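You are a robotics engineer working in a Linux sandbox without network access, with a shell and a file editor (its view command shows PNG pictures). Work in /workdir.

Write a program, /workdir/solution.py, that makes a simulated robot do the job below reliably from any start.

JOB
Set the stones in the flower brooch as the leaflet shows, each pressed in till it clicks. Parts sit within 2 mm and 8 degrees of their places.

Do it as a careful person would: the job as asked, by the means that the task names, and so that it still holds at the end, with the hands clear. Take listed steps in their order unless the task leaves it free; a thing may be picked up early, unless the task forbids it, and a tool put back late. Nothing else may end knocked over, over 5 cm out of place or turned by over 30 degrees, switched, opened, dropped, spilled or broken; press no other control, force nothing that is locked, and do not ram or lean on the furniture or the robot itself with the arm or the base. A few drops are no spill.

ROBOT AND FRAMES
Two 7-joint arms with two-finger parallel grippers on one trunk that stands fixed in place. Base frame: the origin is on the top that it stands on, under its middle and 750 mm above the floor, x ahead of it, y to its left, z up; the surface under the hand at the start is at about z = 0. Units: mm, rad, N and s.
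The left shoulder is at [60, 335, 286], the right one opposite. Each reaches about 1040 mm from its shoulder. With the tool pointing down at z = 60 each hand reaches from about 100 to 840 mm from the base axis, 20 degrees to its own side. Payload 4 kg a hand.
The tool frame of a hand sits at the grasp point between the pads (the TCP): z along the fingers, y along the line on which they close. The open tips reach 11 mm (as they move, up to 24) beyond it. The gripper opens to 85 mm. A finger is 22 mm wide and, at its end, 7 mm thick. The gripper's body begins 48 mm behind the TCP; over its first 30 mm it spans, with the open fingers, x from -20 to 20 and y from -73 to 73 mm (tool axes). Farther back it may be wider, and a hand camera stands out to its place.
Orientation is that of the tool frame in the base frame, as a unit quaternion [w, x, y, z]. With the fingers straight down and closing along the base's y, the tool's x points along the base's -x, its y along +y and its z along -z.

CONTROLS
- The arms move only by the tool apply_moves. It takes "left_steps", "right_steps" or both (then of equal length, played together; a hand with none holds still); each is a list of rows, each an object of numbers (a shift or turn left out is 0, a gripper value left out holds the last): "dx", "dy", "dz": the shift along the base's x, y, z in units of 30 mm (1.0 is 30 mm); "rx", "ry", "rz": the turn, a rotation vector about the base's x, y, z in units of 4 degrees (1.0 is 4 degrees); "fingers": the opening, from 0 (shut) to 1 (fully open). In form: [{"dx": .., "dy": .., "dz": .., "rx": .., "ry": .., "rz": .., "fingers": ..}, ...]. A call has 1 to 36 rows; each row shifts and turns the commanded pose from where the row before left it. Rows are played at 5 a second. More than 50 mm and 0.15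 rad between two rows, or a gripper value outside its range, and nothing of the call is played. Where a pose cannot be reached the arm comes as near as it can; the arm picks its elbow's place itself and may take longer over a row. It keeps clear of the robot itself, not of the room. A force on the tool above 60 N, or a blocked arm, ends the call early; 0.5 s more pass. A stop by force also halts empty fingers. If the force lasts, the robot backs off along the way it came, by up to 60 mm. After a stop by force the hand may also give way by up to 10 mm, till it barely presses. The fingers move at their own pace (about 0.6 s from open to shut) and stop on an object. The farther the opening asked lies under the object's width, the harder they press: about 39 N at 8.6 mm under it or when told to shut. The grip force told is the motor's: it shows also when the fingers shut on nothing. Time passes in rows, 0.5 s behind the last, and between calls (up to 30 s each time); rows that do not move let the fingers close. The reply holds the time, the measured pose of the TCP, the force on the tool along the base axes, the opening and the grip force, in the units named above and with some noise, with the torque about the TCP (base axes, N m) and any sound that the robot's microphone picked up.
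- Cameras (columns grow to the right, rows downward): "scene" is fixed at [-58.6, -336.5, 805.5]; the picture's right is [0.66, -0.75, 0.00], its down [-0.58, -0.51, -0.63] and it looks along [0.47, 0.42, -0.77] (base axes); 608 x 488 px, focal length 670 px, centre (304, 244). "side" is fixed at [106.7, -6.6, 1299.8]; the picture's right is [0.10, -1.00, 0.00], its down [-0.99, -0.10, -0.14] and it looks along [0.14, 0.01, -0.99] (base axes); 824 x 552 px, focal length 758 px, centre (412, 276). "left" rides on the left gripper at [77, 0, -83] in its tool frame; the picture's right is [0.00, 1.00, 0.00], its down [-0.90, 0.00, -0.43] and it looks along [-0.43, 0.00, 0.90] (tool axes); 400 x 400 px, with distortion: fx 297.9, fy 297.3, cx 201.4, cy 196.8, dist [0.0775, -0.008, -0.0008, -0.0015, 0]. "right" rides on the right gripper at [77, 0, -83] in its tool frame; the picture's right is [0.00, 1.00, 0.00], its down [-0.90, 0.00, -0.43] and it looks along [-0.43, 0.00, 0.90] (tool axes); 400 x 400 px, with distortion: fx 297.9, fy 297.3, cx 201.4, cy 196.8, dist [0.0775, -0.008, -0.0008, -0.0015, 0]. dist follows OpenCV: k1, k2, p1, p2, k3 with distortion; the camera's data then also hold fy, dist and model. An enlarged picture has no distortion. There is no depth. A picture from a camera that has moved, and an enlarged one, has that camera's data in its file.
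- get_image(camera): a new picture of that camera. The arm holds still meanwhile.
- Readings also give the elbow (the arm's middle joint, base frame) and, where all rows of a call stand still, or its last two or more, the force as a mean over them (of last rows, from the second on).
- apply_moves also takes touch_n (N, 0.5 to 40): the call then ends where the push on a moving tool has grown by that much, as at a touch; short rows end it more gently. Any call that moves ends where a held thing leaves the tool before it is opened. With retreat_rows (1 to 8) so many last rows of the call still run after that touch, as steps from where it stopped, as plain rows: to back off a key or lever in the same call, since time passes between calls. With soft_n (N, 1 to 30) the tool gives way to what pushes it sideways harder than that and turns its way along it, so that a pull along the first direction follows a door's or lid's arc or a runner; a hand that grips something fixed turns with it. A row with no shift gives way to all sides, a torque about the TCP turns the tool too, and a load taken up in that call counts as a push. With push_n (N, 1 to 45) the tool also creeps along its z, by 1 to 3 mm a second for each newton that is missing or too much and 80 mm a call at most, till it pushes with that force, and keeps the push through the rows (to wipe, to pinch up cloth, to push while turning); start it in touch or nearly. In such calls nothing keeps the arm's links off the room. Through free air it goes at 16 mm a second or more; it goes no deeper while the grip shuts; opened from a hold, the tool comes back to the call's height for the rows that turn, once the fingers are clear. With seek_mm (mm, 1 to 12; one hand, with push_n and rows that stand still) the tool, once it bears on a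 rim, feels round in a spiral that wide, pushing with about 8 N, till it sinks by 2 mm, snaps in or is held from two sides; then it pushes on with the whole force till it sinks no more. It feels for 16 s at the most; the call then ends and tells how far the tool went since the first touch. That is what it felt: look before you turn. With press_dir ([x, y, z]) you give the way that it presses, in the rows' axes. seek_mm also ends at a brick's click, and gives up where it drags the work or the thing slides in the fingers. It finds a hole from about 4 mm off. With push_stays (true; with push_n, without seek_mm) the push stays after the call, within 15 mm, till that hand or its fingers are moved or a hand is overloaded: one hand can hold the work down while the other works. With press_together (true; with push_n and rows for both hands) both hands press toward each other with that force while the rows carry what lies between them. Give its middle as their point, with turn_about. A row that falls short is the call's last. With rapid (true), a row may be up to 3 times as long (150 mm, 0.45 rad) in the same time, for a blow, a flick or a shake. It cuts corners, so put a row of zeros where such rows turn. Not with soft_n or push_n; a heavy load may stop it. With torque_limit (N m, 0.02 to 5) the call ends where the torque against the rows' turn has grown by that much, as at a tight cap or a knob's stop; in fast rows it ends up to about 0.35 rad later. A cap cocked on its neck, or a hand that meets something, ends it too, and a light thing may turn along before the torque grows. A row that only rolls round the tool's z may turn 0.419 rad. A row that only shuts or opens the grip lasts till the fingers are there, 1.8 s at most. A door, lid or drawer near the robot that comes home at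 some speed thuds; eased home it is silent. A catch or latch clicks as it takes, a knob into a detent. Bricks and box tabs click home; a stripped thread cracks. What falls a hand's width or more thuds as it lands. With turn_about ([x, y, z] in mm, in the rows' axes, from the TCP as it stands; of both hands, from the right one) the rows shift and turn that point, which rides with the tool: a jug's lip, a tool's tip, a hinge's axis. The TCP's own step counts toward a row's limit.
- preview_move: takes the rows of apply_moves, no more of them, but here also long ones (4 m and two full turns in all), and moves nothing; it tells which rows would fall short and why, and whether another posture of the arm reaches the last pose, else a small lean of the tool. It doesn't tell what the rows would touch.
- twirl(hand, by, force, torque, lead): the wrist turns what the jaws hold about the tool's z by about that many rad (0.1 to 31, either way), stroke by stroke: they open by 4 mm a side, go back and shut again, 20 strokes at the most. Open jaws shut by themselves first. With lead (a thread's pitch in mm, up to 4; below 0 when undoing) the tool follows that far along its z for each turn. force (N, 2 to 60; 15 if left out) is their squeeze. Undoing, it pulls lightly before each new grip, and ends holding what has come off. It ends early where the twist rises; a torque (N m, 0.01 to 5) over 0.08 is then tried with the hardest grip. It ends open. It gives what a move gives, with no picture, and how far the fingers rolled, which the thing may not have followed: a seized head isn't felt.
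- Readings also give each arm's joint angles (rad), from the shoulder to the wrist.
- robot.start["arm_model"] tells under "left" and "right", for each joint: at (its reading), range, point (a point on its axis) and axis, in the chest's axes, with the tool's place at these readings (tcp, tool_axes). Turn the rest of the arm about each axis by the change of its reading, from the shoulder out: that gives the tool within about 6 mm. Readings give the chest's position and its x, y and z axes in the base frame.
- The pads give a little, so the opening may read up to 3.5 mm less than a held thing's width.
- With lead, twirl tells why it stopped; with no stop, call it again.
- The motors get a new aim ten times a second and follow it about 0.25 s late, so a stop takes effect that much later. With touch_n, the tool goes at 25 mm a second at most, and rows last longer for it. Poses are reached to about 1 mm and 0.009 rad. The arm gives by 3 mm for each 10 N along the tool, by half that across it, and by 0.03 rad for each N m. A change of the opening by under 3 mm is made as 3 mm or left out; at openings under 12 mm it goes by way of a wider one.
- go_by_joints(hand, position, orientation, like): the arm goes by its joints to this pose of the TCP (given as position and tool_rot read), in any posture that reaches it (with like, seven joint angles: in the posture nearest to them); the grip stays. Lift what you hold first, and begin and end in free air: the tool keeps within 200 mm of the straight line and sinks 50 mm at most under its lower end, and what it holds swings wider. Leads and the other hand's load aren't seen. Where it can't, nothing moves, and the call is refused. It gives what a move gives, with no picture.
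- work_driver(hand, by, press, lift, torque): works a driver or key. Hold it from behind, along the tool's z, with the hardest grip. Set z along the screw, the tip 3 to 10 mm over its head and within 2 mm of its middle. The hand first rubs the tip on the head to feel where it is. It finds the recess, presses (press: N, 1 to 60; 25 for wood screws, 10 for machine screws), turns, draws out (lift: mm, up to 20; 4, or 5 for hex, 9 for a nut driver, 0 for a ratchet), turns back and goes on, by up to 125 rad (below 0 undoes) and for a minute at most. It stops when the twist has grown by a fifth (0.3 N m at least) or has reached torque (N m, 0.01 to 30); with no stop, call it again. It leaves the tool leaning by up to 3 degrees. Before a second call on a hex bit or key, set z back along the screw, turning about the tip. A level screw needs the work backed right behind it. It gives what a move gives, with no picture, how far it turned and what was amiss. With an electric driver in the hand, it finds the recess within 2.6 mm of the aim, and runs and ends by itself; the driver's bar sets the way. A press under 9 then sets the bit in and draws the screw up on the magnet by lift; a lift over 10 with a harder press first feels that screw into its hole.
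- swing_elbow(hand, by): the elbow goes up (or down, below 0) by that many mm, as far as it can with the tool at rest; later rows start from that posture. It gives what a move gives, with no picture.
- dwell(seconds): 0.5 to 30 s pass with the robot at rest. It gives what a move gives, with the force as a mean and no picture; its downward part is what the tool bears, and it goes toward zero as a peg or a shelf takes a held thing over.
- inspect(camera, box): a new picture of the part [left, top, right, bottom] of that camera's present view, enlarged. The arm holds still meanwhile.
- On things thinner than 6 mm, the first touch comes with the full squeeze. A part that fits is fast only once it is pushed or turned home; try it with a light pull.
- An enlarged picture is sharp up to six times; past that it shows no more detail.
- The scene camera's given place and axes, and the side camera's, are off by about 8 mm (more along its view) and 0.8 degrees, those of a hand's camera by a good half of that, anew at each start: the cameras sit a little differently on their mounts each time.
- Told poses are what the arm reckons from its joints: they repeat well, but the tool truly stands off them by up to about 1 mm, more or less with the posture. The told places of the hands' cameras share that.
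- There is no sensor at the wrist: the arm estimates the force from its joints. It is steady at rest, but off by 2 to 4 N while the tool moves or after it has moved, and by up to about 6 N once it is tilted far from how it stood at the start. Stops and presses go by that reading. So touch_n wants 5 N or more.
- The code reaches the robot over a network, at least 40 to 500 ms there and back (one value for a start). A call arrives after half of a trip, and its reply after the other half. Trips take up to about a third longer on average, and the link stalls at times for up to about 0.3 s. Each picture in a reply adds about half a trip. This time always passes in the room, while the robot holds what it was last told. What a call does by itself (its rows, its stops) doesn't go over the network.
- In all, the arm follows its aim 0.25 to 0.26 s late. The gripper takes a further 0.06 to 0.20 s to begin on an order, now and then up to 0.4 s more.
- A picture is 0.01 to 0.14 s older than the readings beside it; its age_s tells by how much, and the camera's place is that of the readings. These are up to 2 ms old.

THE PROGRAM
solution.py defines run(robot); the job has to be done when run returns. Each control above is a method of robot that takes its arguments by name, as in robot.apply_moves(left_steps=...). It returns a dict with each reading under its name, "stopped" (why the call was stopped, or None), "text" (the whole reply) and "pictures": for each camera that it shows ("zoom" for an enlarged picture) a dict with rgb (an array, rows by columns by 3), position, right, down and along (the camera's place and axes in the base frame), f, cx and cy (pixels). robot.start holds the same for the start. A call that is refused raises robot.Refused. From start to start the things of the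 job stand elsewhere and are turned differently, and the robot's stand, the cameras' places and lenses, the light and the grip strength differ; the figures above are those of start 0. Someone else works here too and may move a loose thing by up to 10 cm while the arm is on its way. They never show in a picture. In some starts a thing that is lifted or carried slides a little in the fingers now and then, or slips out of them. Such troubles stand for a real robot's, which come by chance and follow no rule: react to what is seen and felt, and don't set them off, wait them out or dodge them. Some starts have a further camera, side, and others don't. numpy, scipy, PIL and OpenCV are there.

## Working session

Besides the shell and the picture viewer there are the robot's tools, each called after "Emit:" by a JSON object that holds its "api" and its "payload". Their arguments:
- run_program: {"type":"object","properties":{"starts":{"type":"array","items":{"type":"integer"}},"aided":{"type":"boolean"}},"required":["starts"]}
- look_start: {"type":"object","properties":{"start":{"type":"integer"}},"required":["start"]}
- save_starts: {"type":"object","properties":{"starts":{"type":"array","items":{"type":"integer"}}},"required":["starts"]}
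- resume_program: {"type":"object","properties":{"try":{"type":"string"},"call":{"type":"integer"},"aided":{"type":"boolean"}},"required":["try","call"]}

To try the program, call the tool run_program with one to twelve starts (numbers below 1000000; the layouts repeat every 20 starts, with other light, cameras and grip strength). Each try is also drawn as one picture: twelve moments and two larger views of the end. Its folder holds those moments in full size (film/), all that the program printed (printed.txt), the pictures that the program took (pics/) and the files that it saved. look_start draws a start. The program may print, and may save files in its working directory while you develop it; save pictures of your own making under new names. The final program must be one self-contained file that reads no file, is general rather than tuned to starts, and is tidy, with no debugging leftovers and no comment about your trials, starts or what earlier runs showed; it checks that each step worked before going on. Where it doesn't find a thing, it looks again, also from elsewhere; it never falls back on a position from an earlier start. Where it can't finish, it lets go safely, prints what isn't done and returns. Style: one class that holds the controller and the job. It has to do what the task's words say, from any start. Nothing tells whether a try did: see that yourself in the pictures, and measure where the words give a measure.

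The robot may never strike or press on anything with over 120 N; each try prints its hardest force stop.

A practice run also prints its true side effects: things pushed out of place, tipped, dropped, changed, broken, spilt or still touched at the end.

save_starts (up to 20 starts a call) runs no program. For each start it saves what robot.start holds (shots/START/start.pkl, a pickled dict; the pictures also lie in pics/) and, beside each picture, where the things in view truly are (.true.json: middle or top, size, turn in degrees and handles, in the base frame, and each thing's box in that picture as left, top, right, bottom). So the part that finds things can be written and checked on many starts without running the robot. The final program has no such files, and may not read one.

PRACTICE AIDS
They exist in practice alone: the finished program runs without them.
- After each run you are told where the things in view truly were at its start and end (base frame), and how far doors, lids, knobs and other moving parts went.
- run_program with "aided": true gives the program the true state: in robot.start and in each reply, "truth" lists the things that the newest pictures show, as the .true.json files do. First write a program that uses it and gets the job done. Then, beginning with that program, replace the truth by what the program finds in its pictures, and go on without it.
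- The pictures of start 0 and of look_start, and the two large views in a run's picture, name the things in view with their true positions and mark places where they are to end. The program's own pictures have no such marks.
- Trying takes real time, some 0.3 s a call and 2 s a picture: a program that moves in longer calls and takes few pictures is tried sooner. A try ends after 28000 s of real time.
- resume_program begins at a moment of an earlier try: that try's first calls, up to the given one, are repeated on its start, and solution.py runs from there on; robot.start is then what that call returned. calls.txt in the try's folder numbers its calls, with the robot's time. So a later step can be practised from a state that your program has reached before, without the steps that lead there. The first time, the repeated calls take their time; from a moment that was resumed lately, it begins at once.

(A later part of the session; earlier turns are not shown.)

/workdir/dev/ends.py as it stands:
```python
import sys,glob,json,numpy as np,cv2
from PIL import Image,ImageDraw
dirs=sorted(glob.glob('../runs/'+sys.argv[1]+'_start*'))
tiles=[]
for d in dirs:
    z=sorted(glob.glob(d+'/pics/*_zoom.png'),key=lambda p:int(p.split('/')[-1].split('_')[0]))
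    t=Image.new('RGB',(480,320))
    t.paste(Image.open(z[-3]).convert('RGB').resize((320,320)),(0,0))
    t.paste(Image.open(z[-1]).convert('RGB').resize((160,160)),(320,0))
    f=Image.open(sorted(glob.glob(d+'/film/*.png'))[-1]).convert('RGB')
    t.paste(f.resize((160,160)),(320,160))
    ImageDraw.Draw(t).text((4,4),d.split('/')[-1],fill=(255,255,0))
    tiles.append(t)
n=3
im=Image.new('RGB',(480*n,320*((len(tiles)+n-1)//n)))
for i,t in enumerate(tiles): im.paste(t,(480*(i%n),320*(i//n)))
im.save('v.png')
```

View /workdir/dev/v.png

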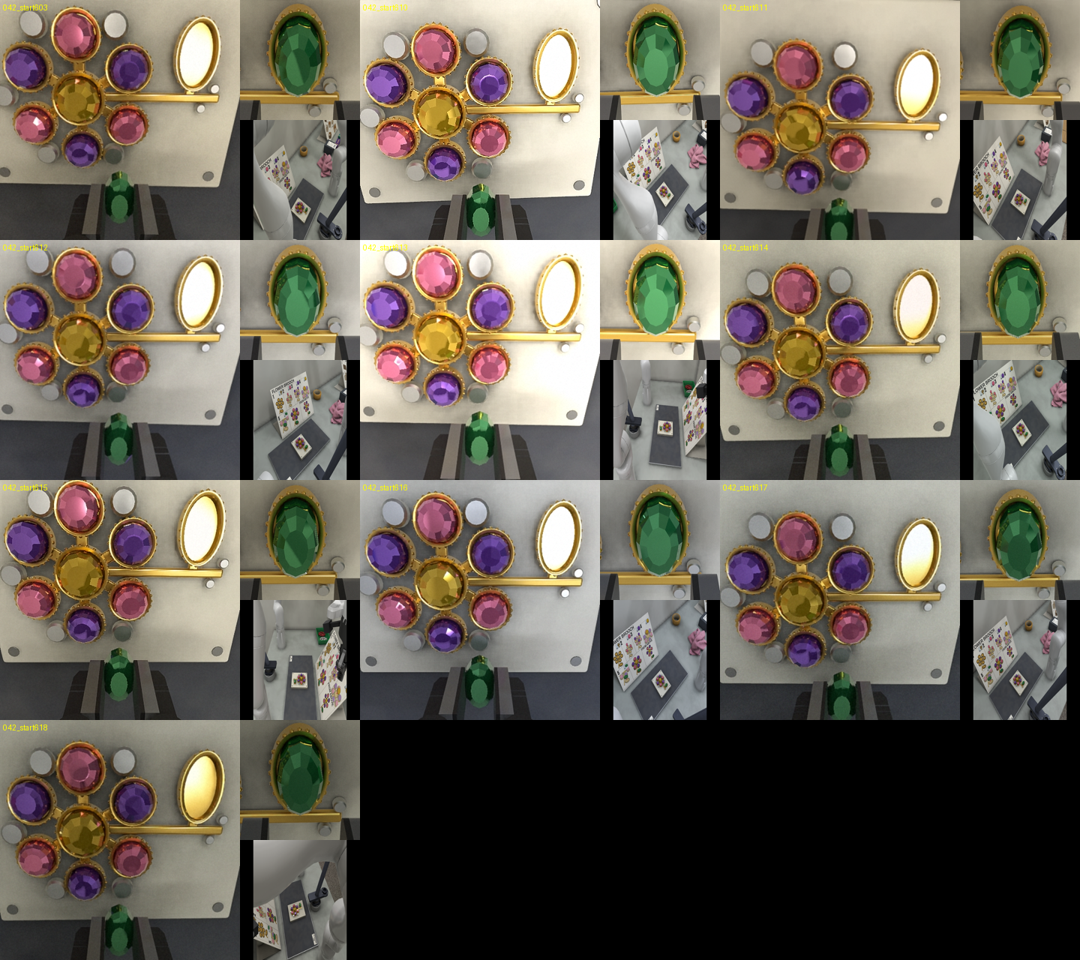

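Emit:
{"api": "run_program", "payload": {"starts": [619,620,621,622,624,625,626,627,628,629], "aided": false}}

```text
start 619: the program ran to its end; ended at 552 s after 346 calls; force stops 0; side effects: none; picture: runs/043_start619/film.png
truly, at the start (base frame, mm): petal stone middle [392.0, -227.0, 6.0], turned 8.0 degrees; petal stone middle [212.0, -132.0, 18.0], turned -84.0 degrees; petal stone middle [390.0, -63.0, 6.0], turned 143.0 degrees; petal stone middle [346.0, -34.0, 18.0], turned 129.0 degrees; petal stone middle [354.0, -133.0, 18.0], turned 146.0 degrees; petal stone middle [215.0, 42.0, 18.0], turned -95.0 degrees; centre stone middle [259.0, 94.0, 18.0], turned 143.0 degrees; leaf stone middle [131.0, -76.0, 18.0], turned -159.0 degrees; brooch leaflet middle [530.0, -72.0, 133.0], turned -89.0 degrees; spare tape roll middle [550.0, -570.0, 24.0], turned 90.0 degrees; brooch frame middle [236.0, -50.0, 33.0], turned -90.0 degrees; pink t-shirt middle [225.0, -588.0, 26.0], its own corners (two of the hem, then the upper outer ends) [[170.0, -611.0, 6.0], [196.0, -564.0, 2.0], [234.0, -621.0, 1.0], [224.0, -442.0, 7.0]], the middle of its top edge [265.0, -550.0, 2.0], 20% lying open; brooch work board middle [250.0, -50.0, 17.0], turned -90.0 degrees
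truly, at the end (base frame, mm): petal stone middle [253.0, -81.0, 37.0], turned 89.0 degrees; petal stone middle [279.0, -67.0, 37.0], turned -61.0 degrees; petal stone middle [229.0, -37.0, 37.0], turned -48.0 degrees; petal stone middle [229.0, -66.0, 37.0], turned 120.0 degrees; petal stone middle [279.0, -38.0, 37.0], turned 149.0 degrees; petal stone middle [255.0, -23.0, 37.0], turned -64.0 degrees; centre stone middle [254.0, -52.0, 40.0], turned 150.0 degrees; leaf stone middle [196.0, -72.0, 37.0], turned -92.0 degrees; sample bead tub middle [540.0, 450.0, 23.0], turned -86.0 degrees; spare tape roll middle [550.0, -570.0, 24.0], turned 90.0 degrees

start 620: the program ran to its end; ended at 552 s after 360 calls; force stops 0; side effects: none; picture: runs/043_start620/film.png
truly, at the start (base frame, mm): petal stone middle [411.0, 174.0, 18.0], turned -179.0 degrees; petal stone middle [229.0, 121.0, 18.0], turned 142.0 degrees; petal stone middle [439.0, -156.0, 6.0], turned -138.0 degrees; petal stone middle [311.0, 155.0, 18.0], turned 45.0 degrees; petal stone middle [376.0, 58.0, 18.0], turned 108.0 degrees; petal stone middle [221.0, 181.0, 18.0], turned -54.0 degrees; centre stone middle [403.0, 3.0, 18.0], turned 171.0 degrees; leaf stone middle [124.0, -10.0, 6.0], turned 106.0 degrees; brooch leaflet middle [578.0, -57.0, 133.0], turned -91.0 degrees; brooch frame middle [286.0, -50.0, 33.0], turned -90.0 degrees; brooch work board middle [300.0, -50.0, 17.0], turned -90.0 degrees; bead hank middle [593.0, 405.0, 17.0], turned 4.0 degrees
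truly, at the end (base frame, mm): petal stone middle [282.0, -34.0, 37.0], turned -179.0 degrees; petal stone middle [307.0, -20.0, 37.0], turned 121.0 degrees; petal stone middle [332.0, -34.0, 37.0], turned -149.0 degrees; petal stone middle [282.0, -63.0, 37.0], turned 31.0 degrees; petal stone middle [308.0, -78.0, 37.0], turned 90.0 degrees; petal stone middle [332.0, -63.0, 37.0], turned -60.0 degrees; centre stone middle [307.0, -49.0, 40.0], turned -179.0 degrees; leaf stone middle [249.0, -70.0, 37.0], turned 91.0 degrees; bead hank middle [593.0, 405.0, 17.0], turned 4.0 degrees; sample bead tub middle [590.0, 450.0, 23.0], turned -86.0 degrees; bead hank middle [587.0, 495.0, 17.0], turned 4.0 degrees

start 621: the program ran to its end; ended at 574 s after 349 calls; force stops 0; side effects: none; picture: runs/043_start621/film.png
truly, at the start (base frame, mm): petal stone middle [409.0, 207.0, 18.0], turned 76.0 degrees; petal stone middle [268.0, 124.0, 18.0], turned -70.0 degrees; petal stone middle [324.0, -170.0, 18.0], turned -21.0 degrees; petal stone middle [409.0, 21.0, 18.0], turned 137.0 degrees; petal stone middle [445.0, 30.0, 6.0], turned -92.0 degrees; petal stone middle [270.0, 324.0, 6.0], turned -43.0 degrees; centre stone middle [356.0, 132.0, 18.0], turned -75.0 degrees; leaf stone middle [241.0, -108.0, 18.0], turned 94.0 degrees; brooch frame middle [286.0, 50.0, 33.0], turned -90.0 degrees; brooch leaflet middle [577.0, 17.0, 133.0], turned -89.0 degrees; brooch work board middle [300.0, 50.0, 17.0], turned -90.0 degrees; bead hank middle [593.0, 505.0, 17.0], turned 4.0 degrees
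truly, at the end (base frame, mm): petal stone middle [281.0, 65.0, 37.0], turned 91.0 degrees; petal stone middle [306.0, 80.0, 37.0], turned -59.0 degrees; petal stone middle [306.0, 22.0, 37.0], turned -30.0 degrees; petal stone middle [281.0, 36.0, 37.0], turned 120.0 degrees; petal stone middle [331.0, 65.0, 37.0], turned -60.0 degrees; petal stone middle [331.0, 36.0, 37.0], turned -30.0 degrees; centre stone middle [306.0, 51.0, 40.0], turned -90.0 degrees; leaf stone middle [248.0, 29.0, 37.0], turned 90.0 degrees; spare tape roll middle [600.0, -470.0, 24.0], turned 90.0 degrees; bead hank middle [593.0, 505.0, 17.0], turned 4.0 degrees; pink t-shirt middle [275.0, -488.0, 26.0], its own corners (two of the hem, then the upper outer ends) [[220.0, -511.0, 6.0], [246.0, -464.0, 2.0], [284.0, -521.0, 1.0], [274.0, -342.0, 7.0]], the middle of its top edge [315.0, -450.0, 2.0], 20% lying open

start 622: the program ran to its end; ended at 632 s after 378 calls; force stops 0; side effects: none; picture: runs/043_start622/film.png
truly, at the start (base frame, mm): petal stone middle [458.0, 116.0, 6.0], turned 106.0 degrees; petal stone middle [198.0, 84.0, 18.0], turned 103.0 degrees; petal stone middle [395.0, -125.0, 18.0], turned -165.0 degrees; petal stone middle [391.0, 88.0, 18.0], turned 131.0 degrees; petal stone middle [318.0, 121.0, 18.0], turned -20.0 degrees; petal stone middle [392.0, 247.0, 6.0], turned -112.0 degrees; centre stone middle [302.0, 82.0, 18.0], turned 123.0 degrees; leaf stone middle [212.0, -209.0, 18.0], turned -54.0 degrees; brooch leaflet middle [576.0, -8.0, 133.0], turned -90.0 degrees; brooch frame middle [286.0, -50.0, 33.0], turned -90.0 degrees; brooch work board middle [300.0, -50.0, 17.0], turned -90.0 degrees; bead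 hank middle [593.0, 405.0, 17.0], turned 4.0 degrees; sample bead tub middle [590.0, 450.0, 23.0], turned -86.0 degrees; bead hank middle [587.0, 495.0, 17.0], turned 4.0 degrees
truly, at the end (base frame, mm): petal stone middle [281.0, -37.0, 37.0], turned -135.0 degrees; petal stone middle [307.0, -23.0, 37.0], turned 90.0 degrees; petal stone middle [332.0, -38.0, 37.0], turned 179.0 degrees; petal stone middle [281.0, -66.0, 37.0], turned 119.0 degrees; petal stone middle [306.0, -81.0, 37.0], turned -30.0 degrees; petal stone middle [331.0, -67.0, 37.0], turned -91.0 degrees; centre stone middle [306.0, -52.0, 40.0], turned 119.0 degrees; leaf stone middle [248.0, -72.0, 37.0], turned -92.0 degrees; bead hank middle [593.0, 405.0, 17.0], turned 4.0 degrees; sample bead tub middle [590.0, 450.0, 23.0], turned -86.0 degrees; bead hank middle [587.0, 495.0, 17.0], turned 4.0 degrees

start 624: the program ran to its end; ended at 620 s after 350 calls; force stops 0; side effects: none; picture: runs/043_start624/film.png
truly, at the start (base frame, mm): petal stone middle [272.0, -121.0, 18.0], turned 97.0 degrees; petal stone middle [144.0, 201.0, 18.0], turned 155.0 degrees; petal stone middle [236.0, 134.0, 18.0], turned -18.0 degrees; petal stone middle [289.0, -26.0, 18.0], turned -91.0 degrees; petal stone middle [324.0, 249.0, 18.0], turned 92.0 degrees; petal stone middle [286.0, 349.0, 6.0], turned 51.0 degrees; centre stone middle [299.0, 127.0, 18.0], turned 74.0 degrees; leaf stone middle [15.0, -104.0, 6.0], turned 164.0 degrees; brooch leaflet middle [515.0, 148.0, 133.0], turned -86.0 degrees; brooch frame middle [236.0, 50.0, 33.0], turned -90.0 degrees; brooch work board middle [250.0, 50.0, 17.0], turned -90.0 degrees; bead hank middle [543.0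, 505.0, 17.0], turned 4.0 degrees; sample bead tub middle [540.0, 550.0, 23.0], turned -86.0 degrees; bead hank middle [537.0, 595.0, 17.0], turned 4.0 degrees
truly, at the end (base frame, mm): petal stone middle [231.0, 64.0, 37.0], turned 89.0 degrees; petal stone middle [230.0, 35.0, 37.0], turned 149.0 degrees; petal stone middle [281.0, 63.0, 37.0], turned -61.0 degrees; petal stone middle [256.0, 78.0, 37.0], turned -91.0 degrees; petal stone middle [255.0, 20.0, 37.0], turned 89.0 degrees; petal stone middle [280.0, 34.0, 37.0], turned 29.0 degrees; centre stone middle [255.0, 49.0, 40.0], turned 60.0 degrees; leaf stone middle [197.0, 29.0, 37.0], turned 89.0 degrees; brooch leaflet middle [515.0, 148.0, 133.0], turned -86.0 degrees; spare tape roll middle [550.0, -470.0, 24.0], turned 90.0 degrees; bead hank middle [543.0, 505.0, 17.0], turned 4.0 degrees; sample bead tub middle [540.0, 550.0, 23.0], turned -86.0 degrees

start 625: the program ran to its end; ended at 503 s after 323 calls; force stops 0; side effects: none; picture: runs/043_start625/film.png
truly, at the start (base frame, mm): petal stone middle [410.0, 38.0, 18.0], turned -43.0 degrees; petal stone middle [248.0, 147.0, 18.0], turned -99.0 degrees; petal stone middle [372.0, -16.0, 18.0], turned -84.0 degrees; petal stone middle [421.0, 166.0, 18.0], turned -130.0 degrees; petal stone middle [308.0, -61.0, 18.0], turned 12.0 degrees; petal stone middle [263.0, -145.0, 18.0], turned -107.0 degrees; centre stone middle [333.0, 248.0, 18.0], turned -29.0 degrees; leaf stone middle [216.0, -23.0, 18.0], turned 97.0 degrees; brooch leaflet middle [564.0, 28.0, 133.0], turned -91.0 degrees; brooch frame middle [286.0, 50.0, 33.0], turned -90.0 degrees; brooch work board middle [300.0, 50.0, 17.0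], turned -90.0 degrees; bead hank middle [593.0, 505.0, 17.0], turned 4.0 degrees
truly, at the end (base frame, mm): petal stone middle [282.0, 64.0, 37.0], turned -59.0 degrees; petal stone middle [307.0, 78.0, 37.0], turned -120.0 degrees; petal stone middle [332.0, 64.0, 37.0], turned -30.0 degrees; petal stone middle [282.0, 35.0, 37.0], turned -150.0 degrees; petal stone middle [307.0, 20.0, 37.0], turned 0.0 degrees; petal stone middle [332.0, 35.0, 37.0], turned -90.0 degrees; centre stone middle [307.0, 49.0, 40.0], turned -30.0 degrees; leaf stone middle [249.0, 29.0, 37.0], turned 89.0 degrees; spare tape roll middle [600.0, -470.0, 24.0], turned 90.0 degrees; bead hank middle [593.0, 505.0, 17.0], turned 4.0 degrees; pink t-shirt middle [275.0, -488.0, 26.0], its own corners (two of the hem, then the upper outer ends) [[220.0, -511.0, 6.0], [245.0, -464.0, 2.0], [284.0, -522.0, 1.0], [273.0, -342.0, 7.0]], the middle of its top edge [314.0, -450.0, 2.0], 20% lying open

start 626: the program ran to its end; ended at 544 s after 311 calls; force stops 0; side effects: none; picture: runs/043_start626/film.png
truly, at the start (base frame, mm): petal stone middle [304.0, 150.0, 18.0], turned 99.0 degrees; petal stone middle [181.0, -159.0, 18.0], turned -90.0 degrees; petal stone middle [443.0, -16.0, 6.0], turned 173.0 degrees; petal stone middle [326.0, -20.0, 18.0], turned 87.0 degrees; petal stone middle [320.0, -154.0, 18.0], turned -17.0 degrees; petal stone middle [334.0, 289.0, 18.0], turned 68.0 degrees; centre stone middle [411.0, 273.0, 18.0], turned -108.0 degrees; leaf stone middle [246.0, -98.0, 18.0], turned 125.0 degrees; brooch leaflet middle [565.0, 50.0, 133.0], turned -90.0 degrees; brooch frame middle [286.0, 50.0, 33.0], turned -90.0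 degrees; bead hank middle [593.0, 505.0, 17.0], turned 4.0 degrees; brooch work board middle [300.0, 50.0, 17.0], turned -90.0 degrees; sample bead tub middle [590.0, 550.0, 23.0], turned -86.0 degrees; bead hank middle [587.0, 595.0, 17.0], turned 4.0 degrees; spare tape roll middle [600.0, -470.0, 24.0], turned 90.0 degrees
truly, at the end (base frame, mm): petal stone middle [333.0, 64.0, 37.0], turned 90.0 degrees; petal stone middle [283.0, 35.0, 37.0], turned -90.0 degrees; petal stone middle [283.0, 64.0, 37.0], turned -60.0 degrees; petal stone middle [308.0, 78.0, 37.0], turned -88.0 degrees; petal stone middle [308.0, 20.0, 37.0], turned -30.0 degrees; petal stone middle [333.0, 35.0, 37.0], turned 60.0 degrees; centre stone middle [308.0, 49.0, 40.0], turned -120.0 degrees; leaf stone middle [250.0, 29.0, 37.0], turned 89.0 degrees; spare tape roll middle [600.0, -470.0, 24.0], turned 90.0 degrees; bead hank middle [593.0, 505.0, 17.0], turned 4.0 degrees; pink t-shirt middle [275.0, -488.0, 26.0], its own corners (two of the hem, then the upper outer ends) [[220.0, -511.0, 6.0], [245.0, -464.0, 2.0], [284.0, -522.0, 1.0], [273.0, -342.0, 7.0]], the middle of its top edge [314.0, -450.0, 2.0], 20% lying open

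start 627: the program ran to its end; ended at 581 s after 368 calls; force stops 0; side effects: none; picture: runs/043_start627/film.png
truly, at the start (base frame, mm): petal stone middle [344.0, -103.0, 18.0], turned 22.0 degrees; petal stone middle [148.0, 137.0, 18.0], turned -59.0 degrees; petal stone middle [301.0, -215.0, 18.0], turned -77.0 degrees; petal stone middle [349.0, -40.0, 18.0], turned -153.0 degrees; petal stone middle [360.0, -261.0, 18.0], turned 95.0 degrees; petal stone middle [286.0, 197.0, 18.0], turned -103.0 degrees; centre stone middle [338.0, 164.0, 18.0], turned 78.0 degrees; leaf stone middle [141.0, -246.0, 18.0], turned 8.0 degrees; brooch leaflet middle [520.0, -73.0, 133.0], turned -91.0 degrees; spare tape roll middle [550.0, -570.0, 24.0], turned 90.0 degrees; brooch frame middle [236.0, -50.0, 33.0], turned -90.0 degrees; brooch work board middle [250.0, -50.0, 17.0], turned -90.0 degrees; pink t-shirt middle [225.0, -588.0, 26.0], its own corners (two of the hem, then the upper outer ends) [[170.0, -611.0, 6.0], [196.0, -564.0, 2.0], [234.0, -621.0, 1.0], [224.0, -442.0, 7.0]], the middle of its top edge [265.0, -550.0, 2.0], 20% lying open
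truly, at the end (base frame, mm): petal stone middle [280.0, -34.0, 37.0], turned -8.0 degrees; petal stone middle [231.0, -64.0, 37.0], turned -59.0 degrees; petal stone middle [230.0, -35.0, 37.0], turned -75.0 degrees; petal stone middle [255.0, -20.0, 37.0], turned -149.0 degrees; petal stone middle [256.0, -78.0, 37.0], turned 91.0 degrees; petal stone middle [281.0, -63.0, 37.0], turned -89.0 degrees; centre stone middle [255.0, -49.0, 40.0], turned 91.0 degrees; leaf stone middle [198.0, -71.0, 37.0], turned -90.0 degrees; bead hank middle [543.0, 405.0, 17.0], turned 4.0 degrees; sample bead tub middle [540.0, 450.0, 23.0], turned -86.0 degrees; bead hank middle [537.0, 495.0, 17.0], turned 4.0 degrees; spare tape roll middle [550.0, -570.0, 24.0], turned 90.0 degrees

start 628: the program ran to its end; ended at 517 s after 327 calls; force stops 0; side effects: none; picture: runs/043_start628/film.png
truly, at the start (base frame, mm): petal stone middle [386.0, 122.0, 18.0], turned 46.0 degrees; petal stone middle [240.0, -32.0, 18.0], turned 53.0 degrees; petal stone middle [392.0, -197.0, 18.0], turned 133.0 degrees; petal stone middle [385.0, 40.0, 18.0], turned 36.0 degrees; petal stone middle [323.0, -202.0, 18.0], turned -117.0 degrees; petal stone middle [216.0, 122.0, 18.0], turned 27.0 degrees; centre stone middle [422.0, 82.0, 18.0], turned -19.0 degrees; leaf stone middle [108.0, -84.0, 6.0], turned 14.0 degrees; brooch leaflet middle [558.0, -162.0, 133.0], turned -87.0 degrees; bead hank middle [593.0, 355.0, 17.0], turned 4.0 degrees; brooch frame middle [286.0, -100.0, 33.0], turned -90.0 degrees; brooch work board middle [300.0, -100.0, 17.0], turned -90.0 degrees; sample bead tub middle [590.0, 400.0, 23.0], turned -86.0 degrees; bead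 hank middle [587.0, 445.0, 17.0], turned 4.0 degrees
truly, at the end (base frame, mm): petal stone middle [305.0, -131.0, 37.0], turned 58.0 degrees; petal stone middle [306.0, -73.0, 37.0], turned 60.0 degrees; petal stone middle [281.0, -87.0, 37.0], turned 148.0 degrees; petal stone middle [280.0, -116.0, 37.0], turned 30.0 degrees; petal stone middle [331.0, -88.0, 37.0], turned -121.0 degrees; petal stone middle [330.0, -117.0, 37.0], turned 29.0 degrees; centre stone middle [306.0, -102.0, 40.0], turned -2.0 degrees; leaf stone middle [247.0, -122.0, 37.0], turned 88.0 degrees; brooch leaflet middle [558.0, -162.0, 133.0], turned -87.0 degrees; bead hank middle [593.0, 355.0, 17.0], turned 4.0 degrees; bead hank middle [587.0, 445.0, 17.0], turned 4.0 degrees; sample bead tub middle [590.0, 400.0, 23.0], turned -86.0 degrees

start 629: the program ran to its end; ended at 837 s after 411 calls; force stops 0; side effects: none; picture: runs/043_start629/film.png
truly, at the start (base frame, mm): petal stone middle [453.0, 105.0, 6.0], turned -105.0 degrees; petal stone middle [272.0, -24.0, 18.0], turned -26.0 degrees; petal stone middle [344.0, -172.0, 18.0], turned 178.0 degrees; petal stone middle [457.0, 140.0, 7.0], turned 37.0 degrees; petal stone middle [397.0, -10.0, 18.0], turned 36.0 degrees; petal stone middle [302.0, 283.0, 18.0], turned 2.0 degrees; centre stone middle [291.0, 166.0, 18.0], turned 12.0 degrees; leaf stone middle [213.0, -96.0, 18.0], turned -47.0 degrees; brooch leaflet middle [561.0, -34.0, 133.0], turned -90.0 degrees; brooch frame middle [286.0, 50.0, 33.0], turned -90.0 degrees; brooch work board middle [300.0, 50.0, 17.0], turned -90.0 degrees; bead hank middle [593.0, 505.0, 17.0], turned 4.0 degrees; sample bead tub middle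 [590.0, 550.0, 23.0], turned -86.0 degrees
truly, at the end (base frame, mm): petal stone middle [282.0, 65.0, 37.0], turned -150.0 degrees; petal stone middle [307.0, 79.0, 37.0], turned 150.0 degrees; petal stone middle [307.0, 21.0, 37.0], turned -179.0 degrees; petal stone middle [282.0, 36.0, 37.0], turned 90.0 degrees; petal stone middle [332.0, 65.0, 37.0], turned 30.0 degrees; petal stone middle [332.0, 36.0, 37.0], turned 0.0 degrees; centre stone middle [307.0, 50.0, 40.0], turned -1.0 degrees; leaf stone middle [249.0, 29.0, 37.0], turned -91.0 degrees; spare tape roll middle [600.0, -470.0, 24.0], turned 90.0 degrees; bead hank middle [593.0, 505.0, 17.0], turned 4.0 degrees; pink t-shirt middle [275.0, -488.0, 26.0], its own corners (two of the hem, then the upper outer ends) [[220.0, -511.0, 6.0], [246.0, -464.0, 2.0], [284.0, -521.0, 1.0], [274.0, -342.0, 7.0]], the middle of its top edge [315.0, -450.0, 2.0], 20% lying open
```

```bash
cd /workdir; md5sum solution.py dev/core.py; wc -l solution.py; python -m py_compile solution.py && echo compiled; grep -n "open(\|truth\|imwrite\|pickle\|np.load\|np.save" solution.py; cd dev; python ends.py 043; ls -la v.png
```

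```text
07ce2e6a3501937db98d9f5274f5f482  solution.py
07ce2e6a3501937db98d9f5274f5f482  dev/core.py
1325 solution.py
compiled
-rw-r--r-- 1 agent agent 2276849 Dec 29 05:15 v.png
```

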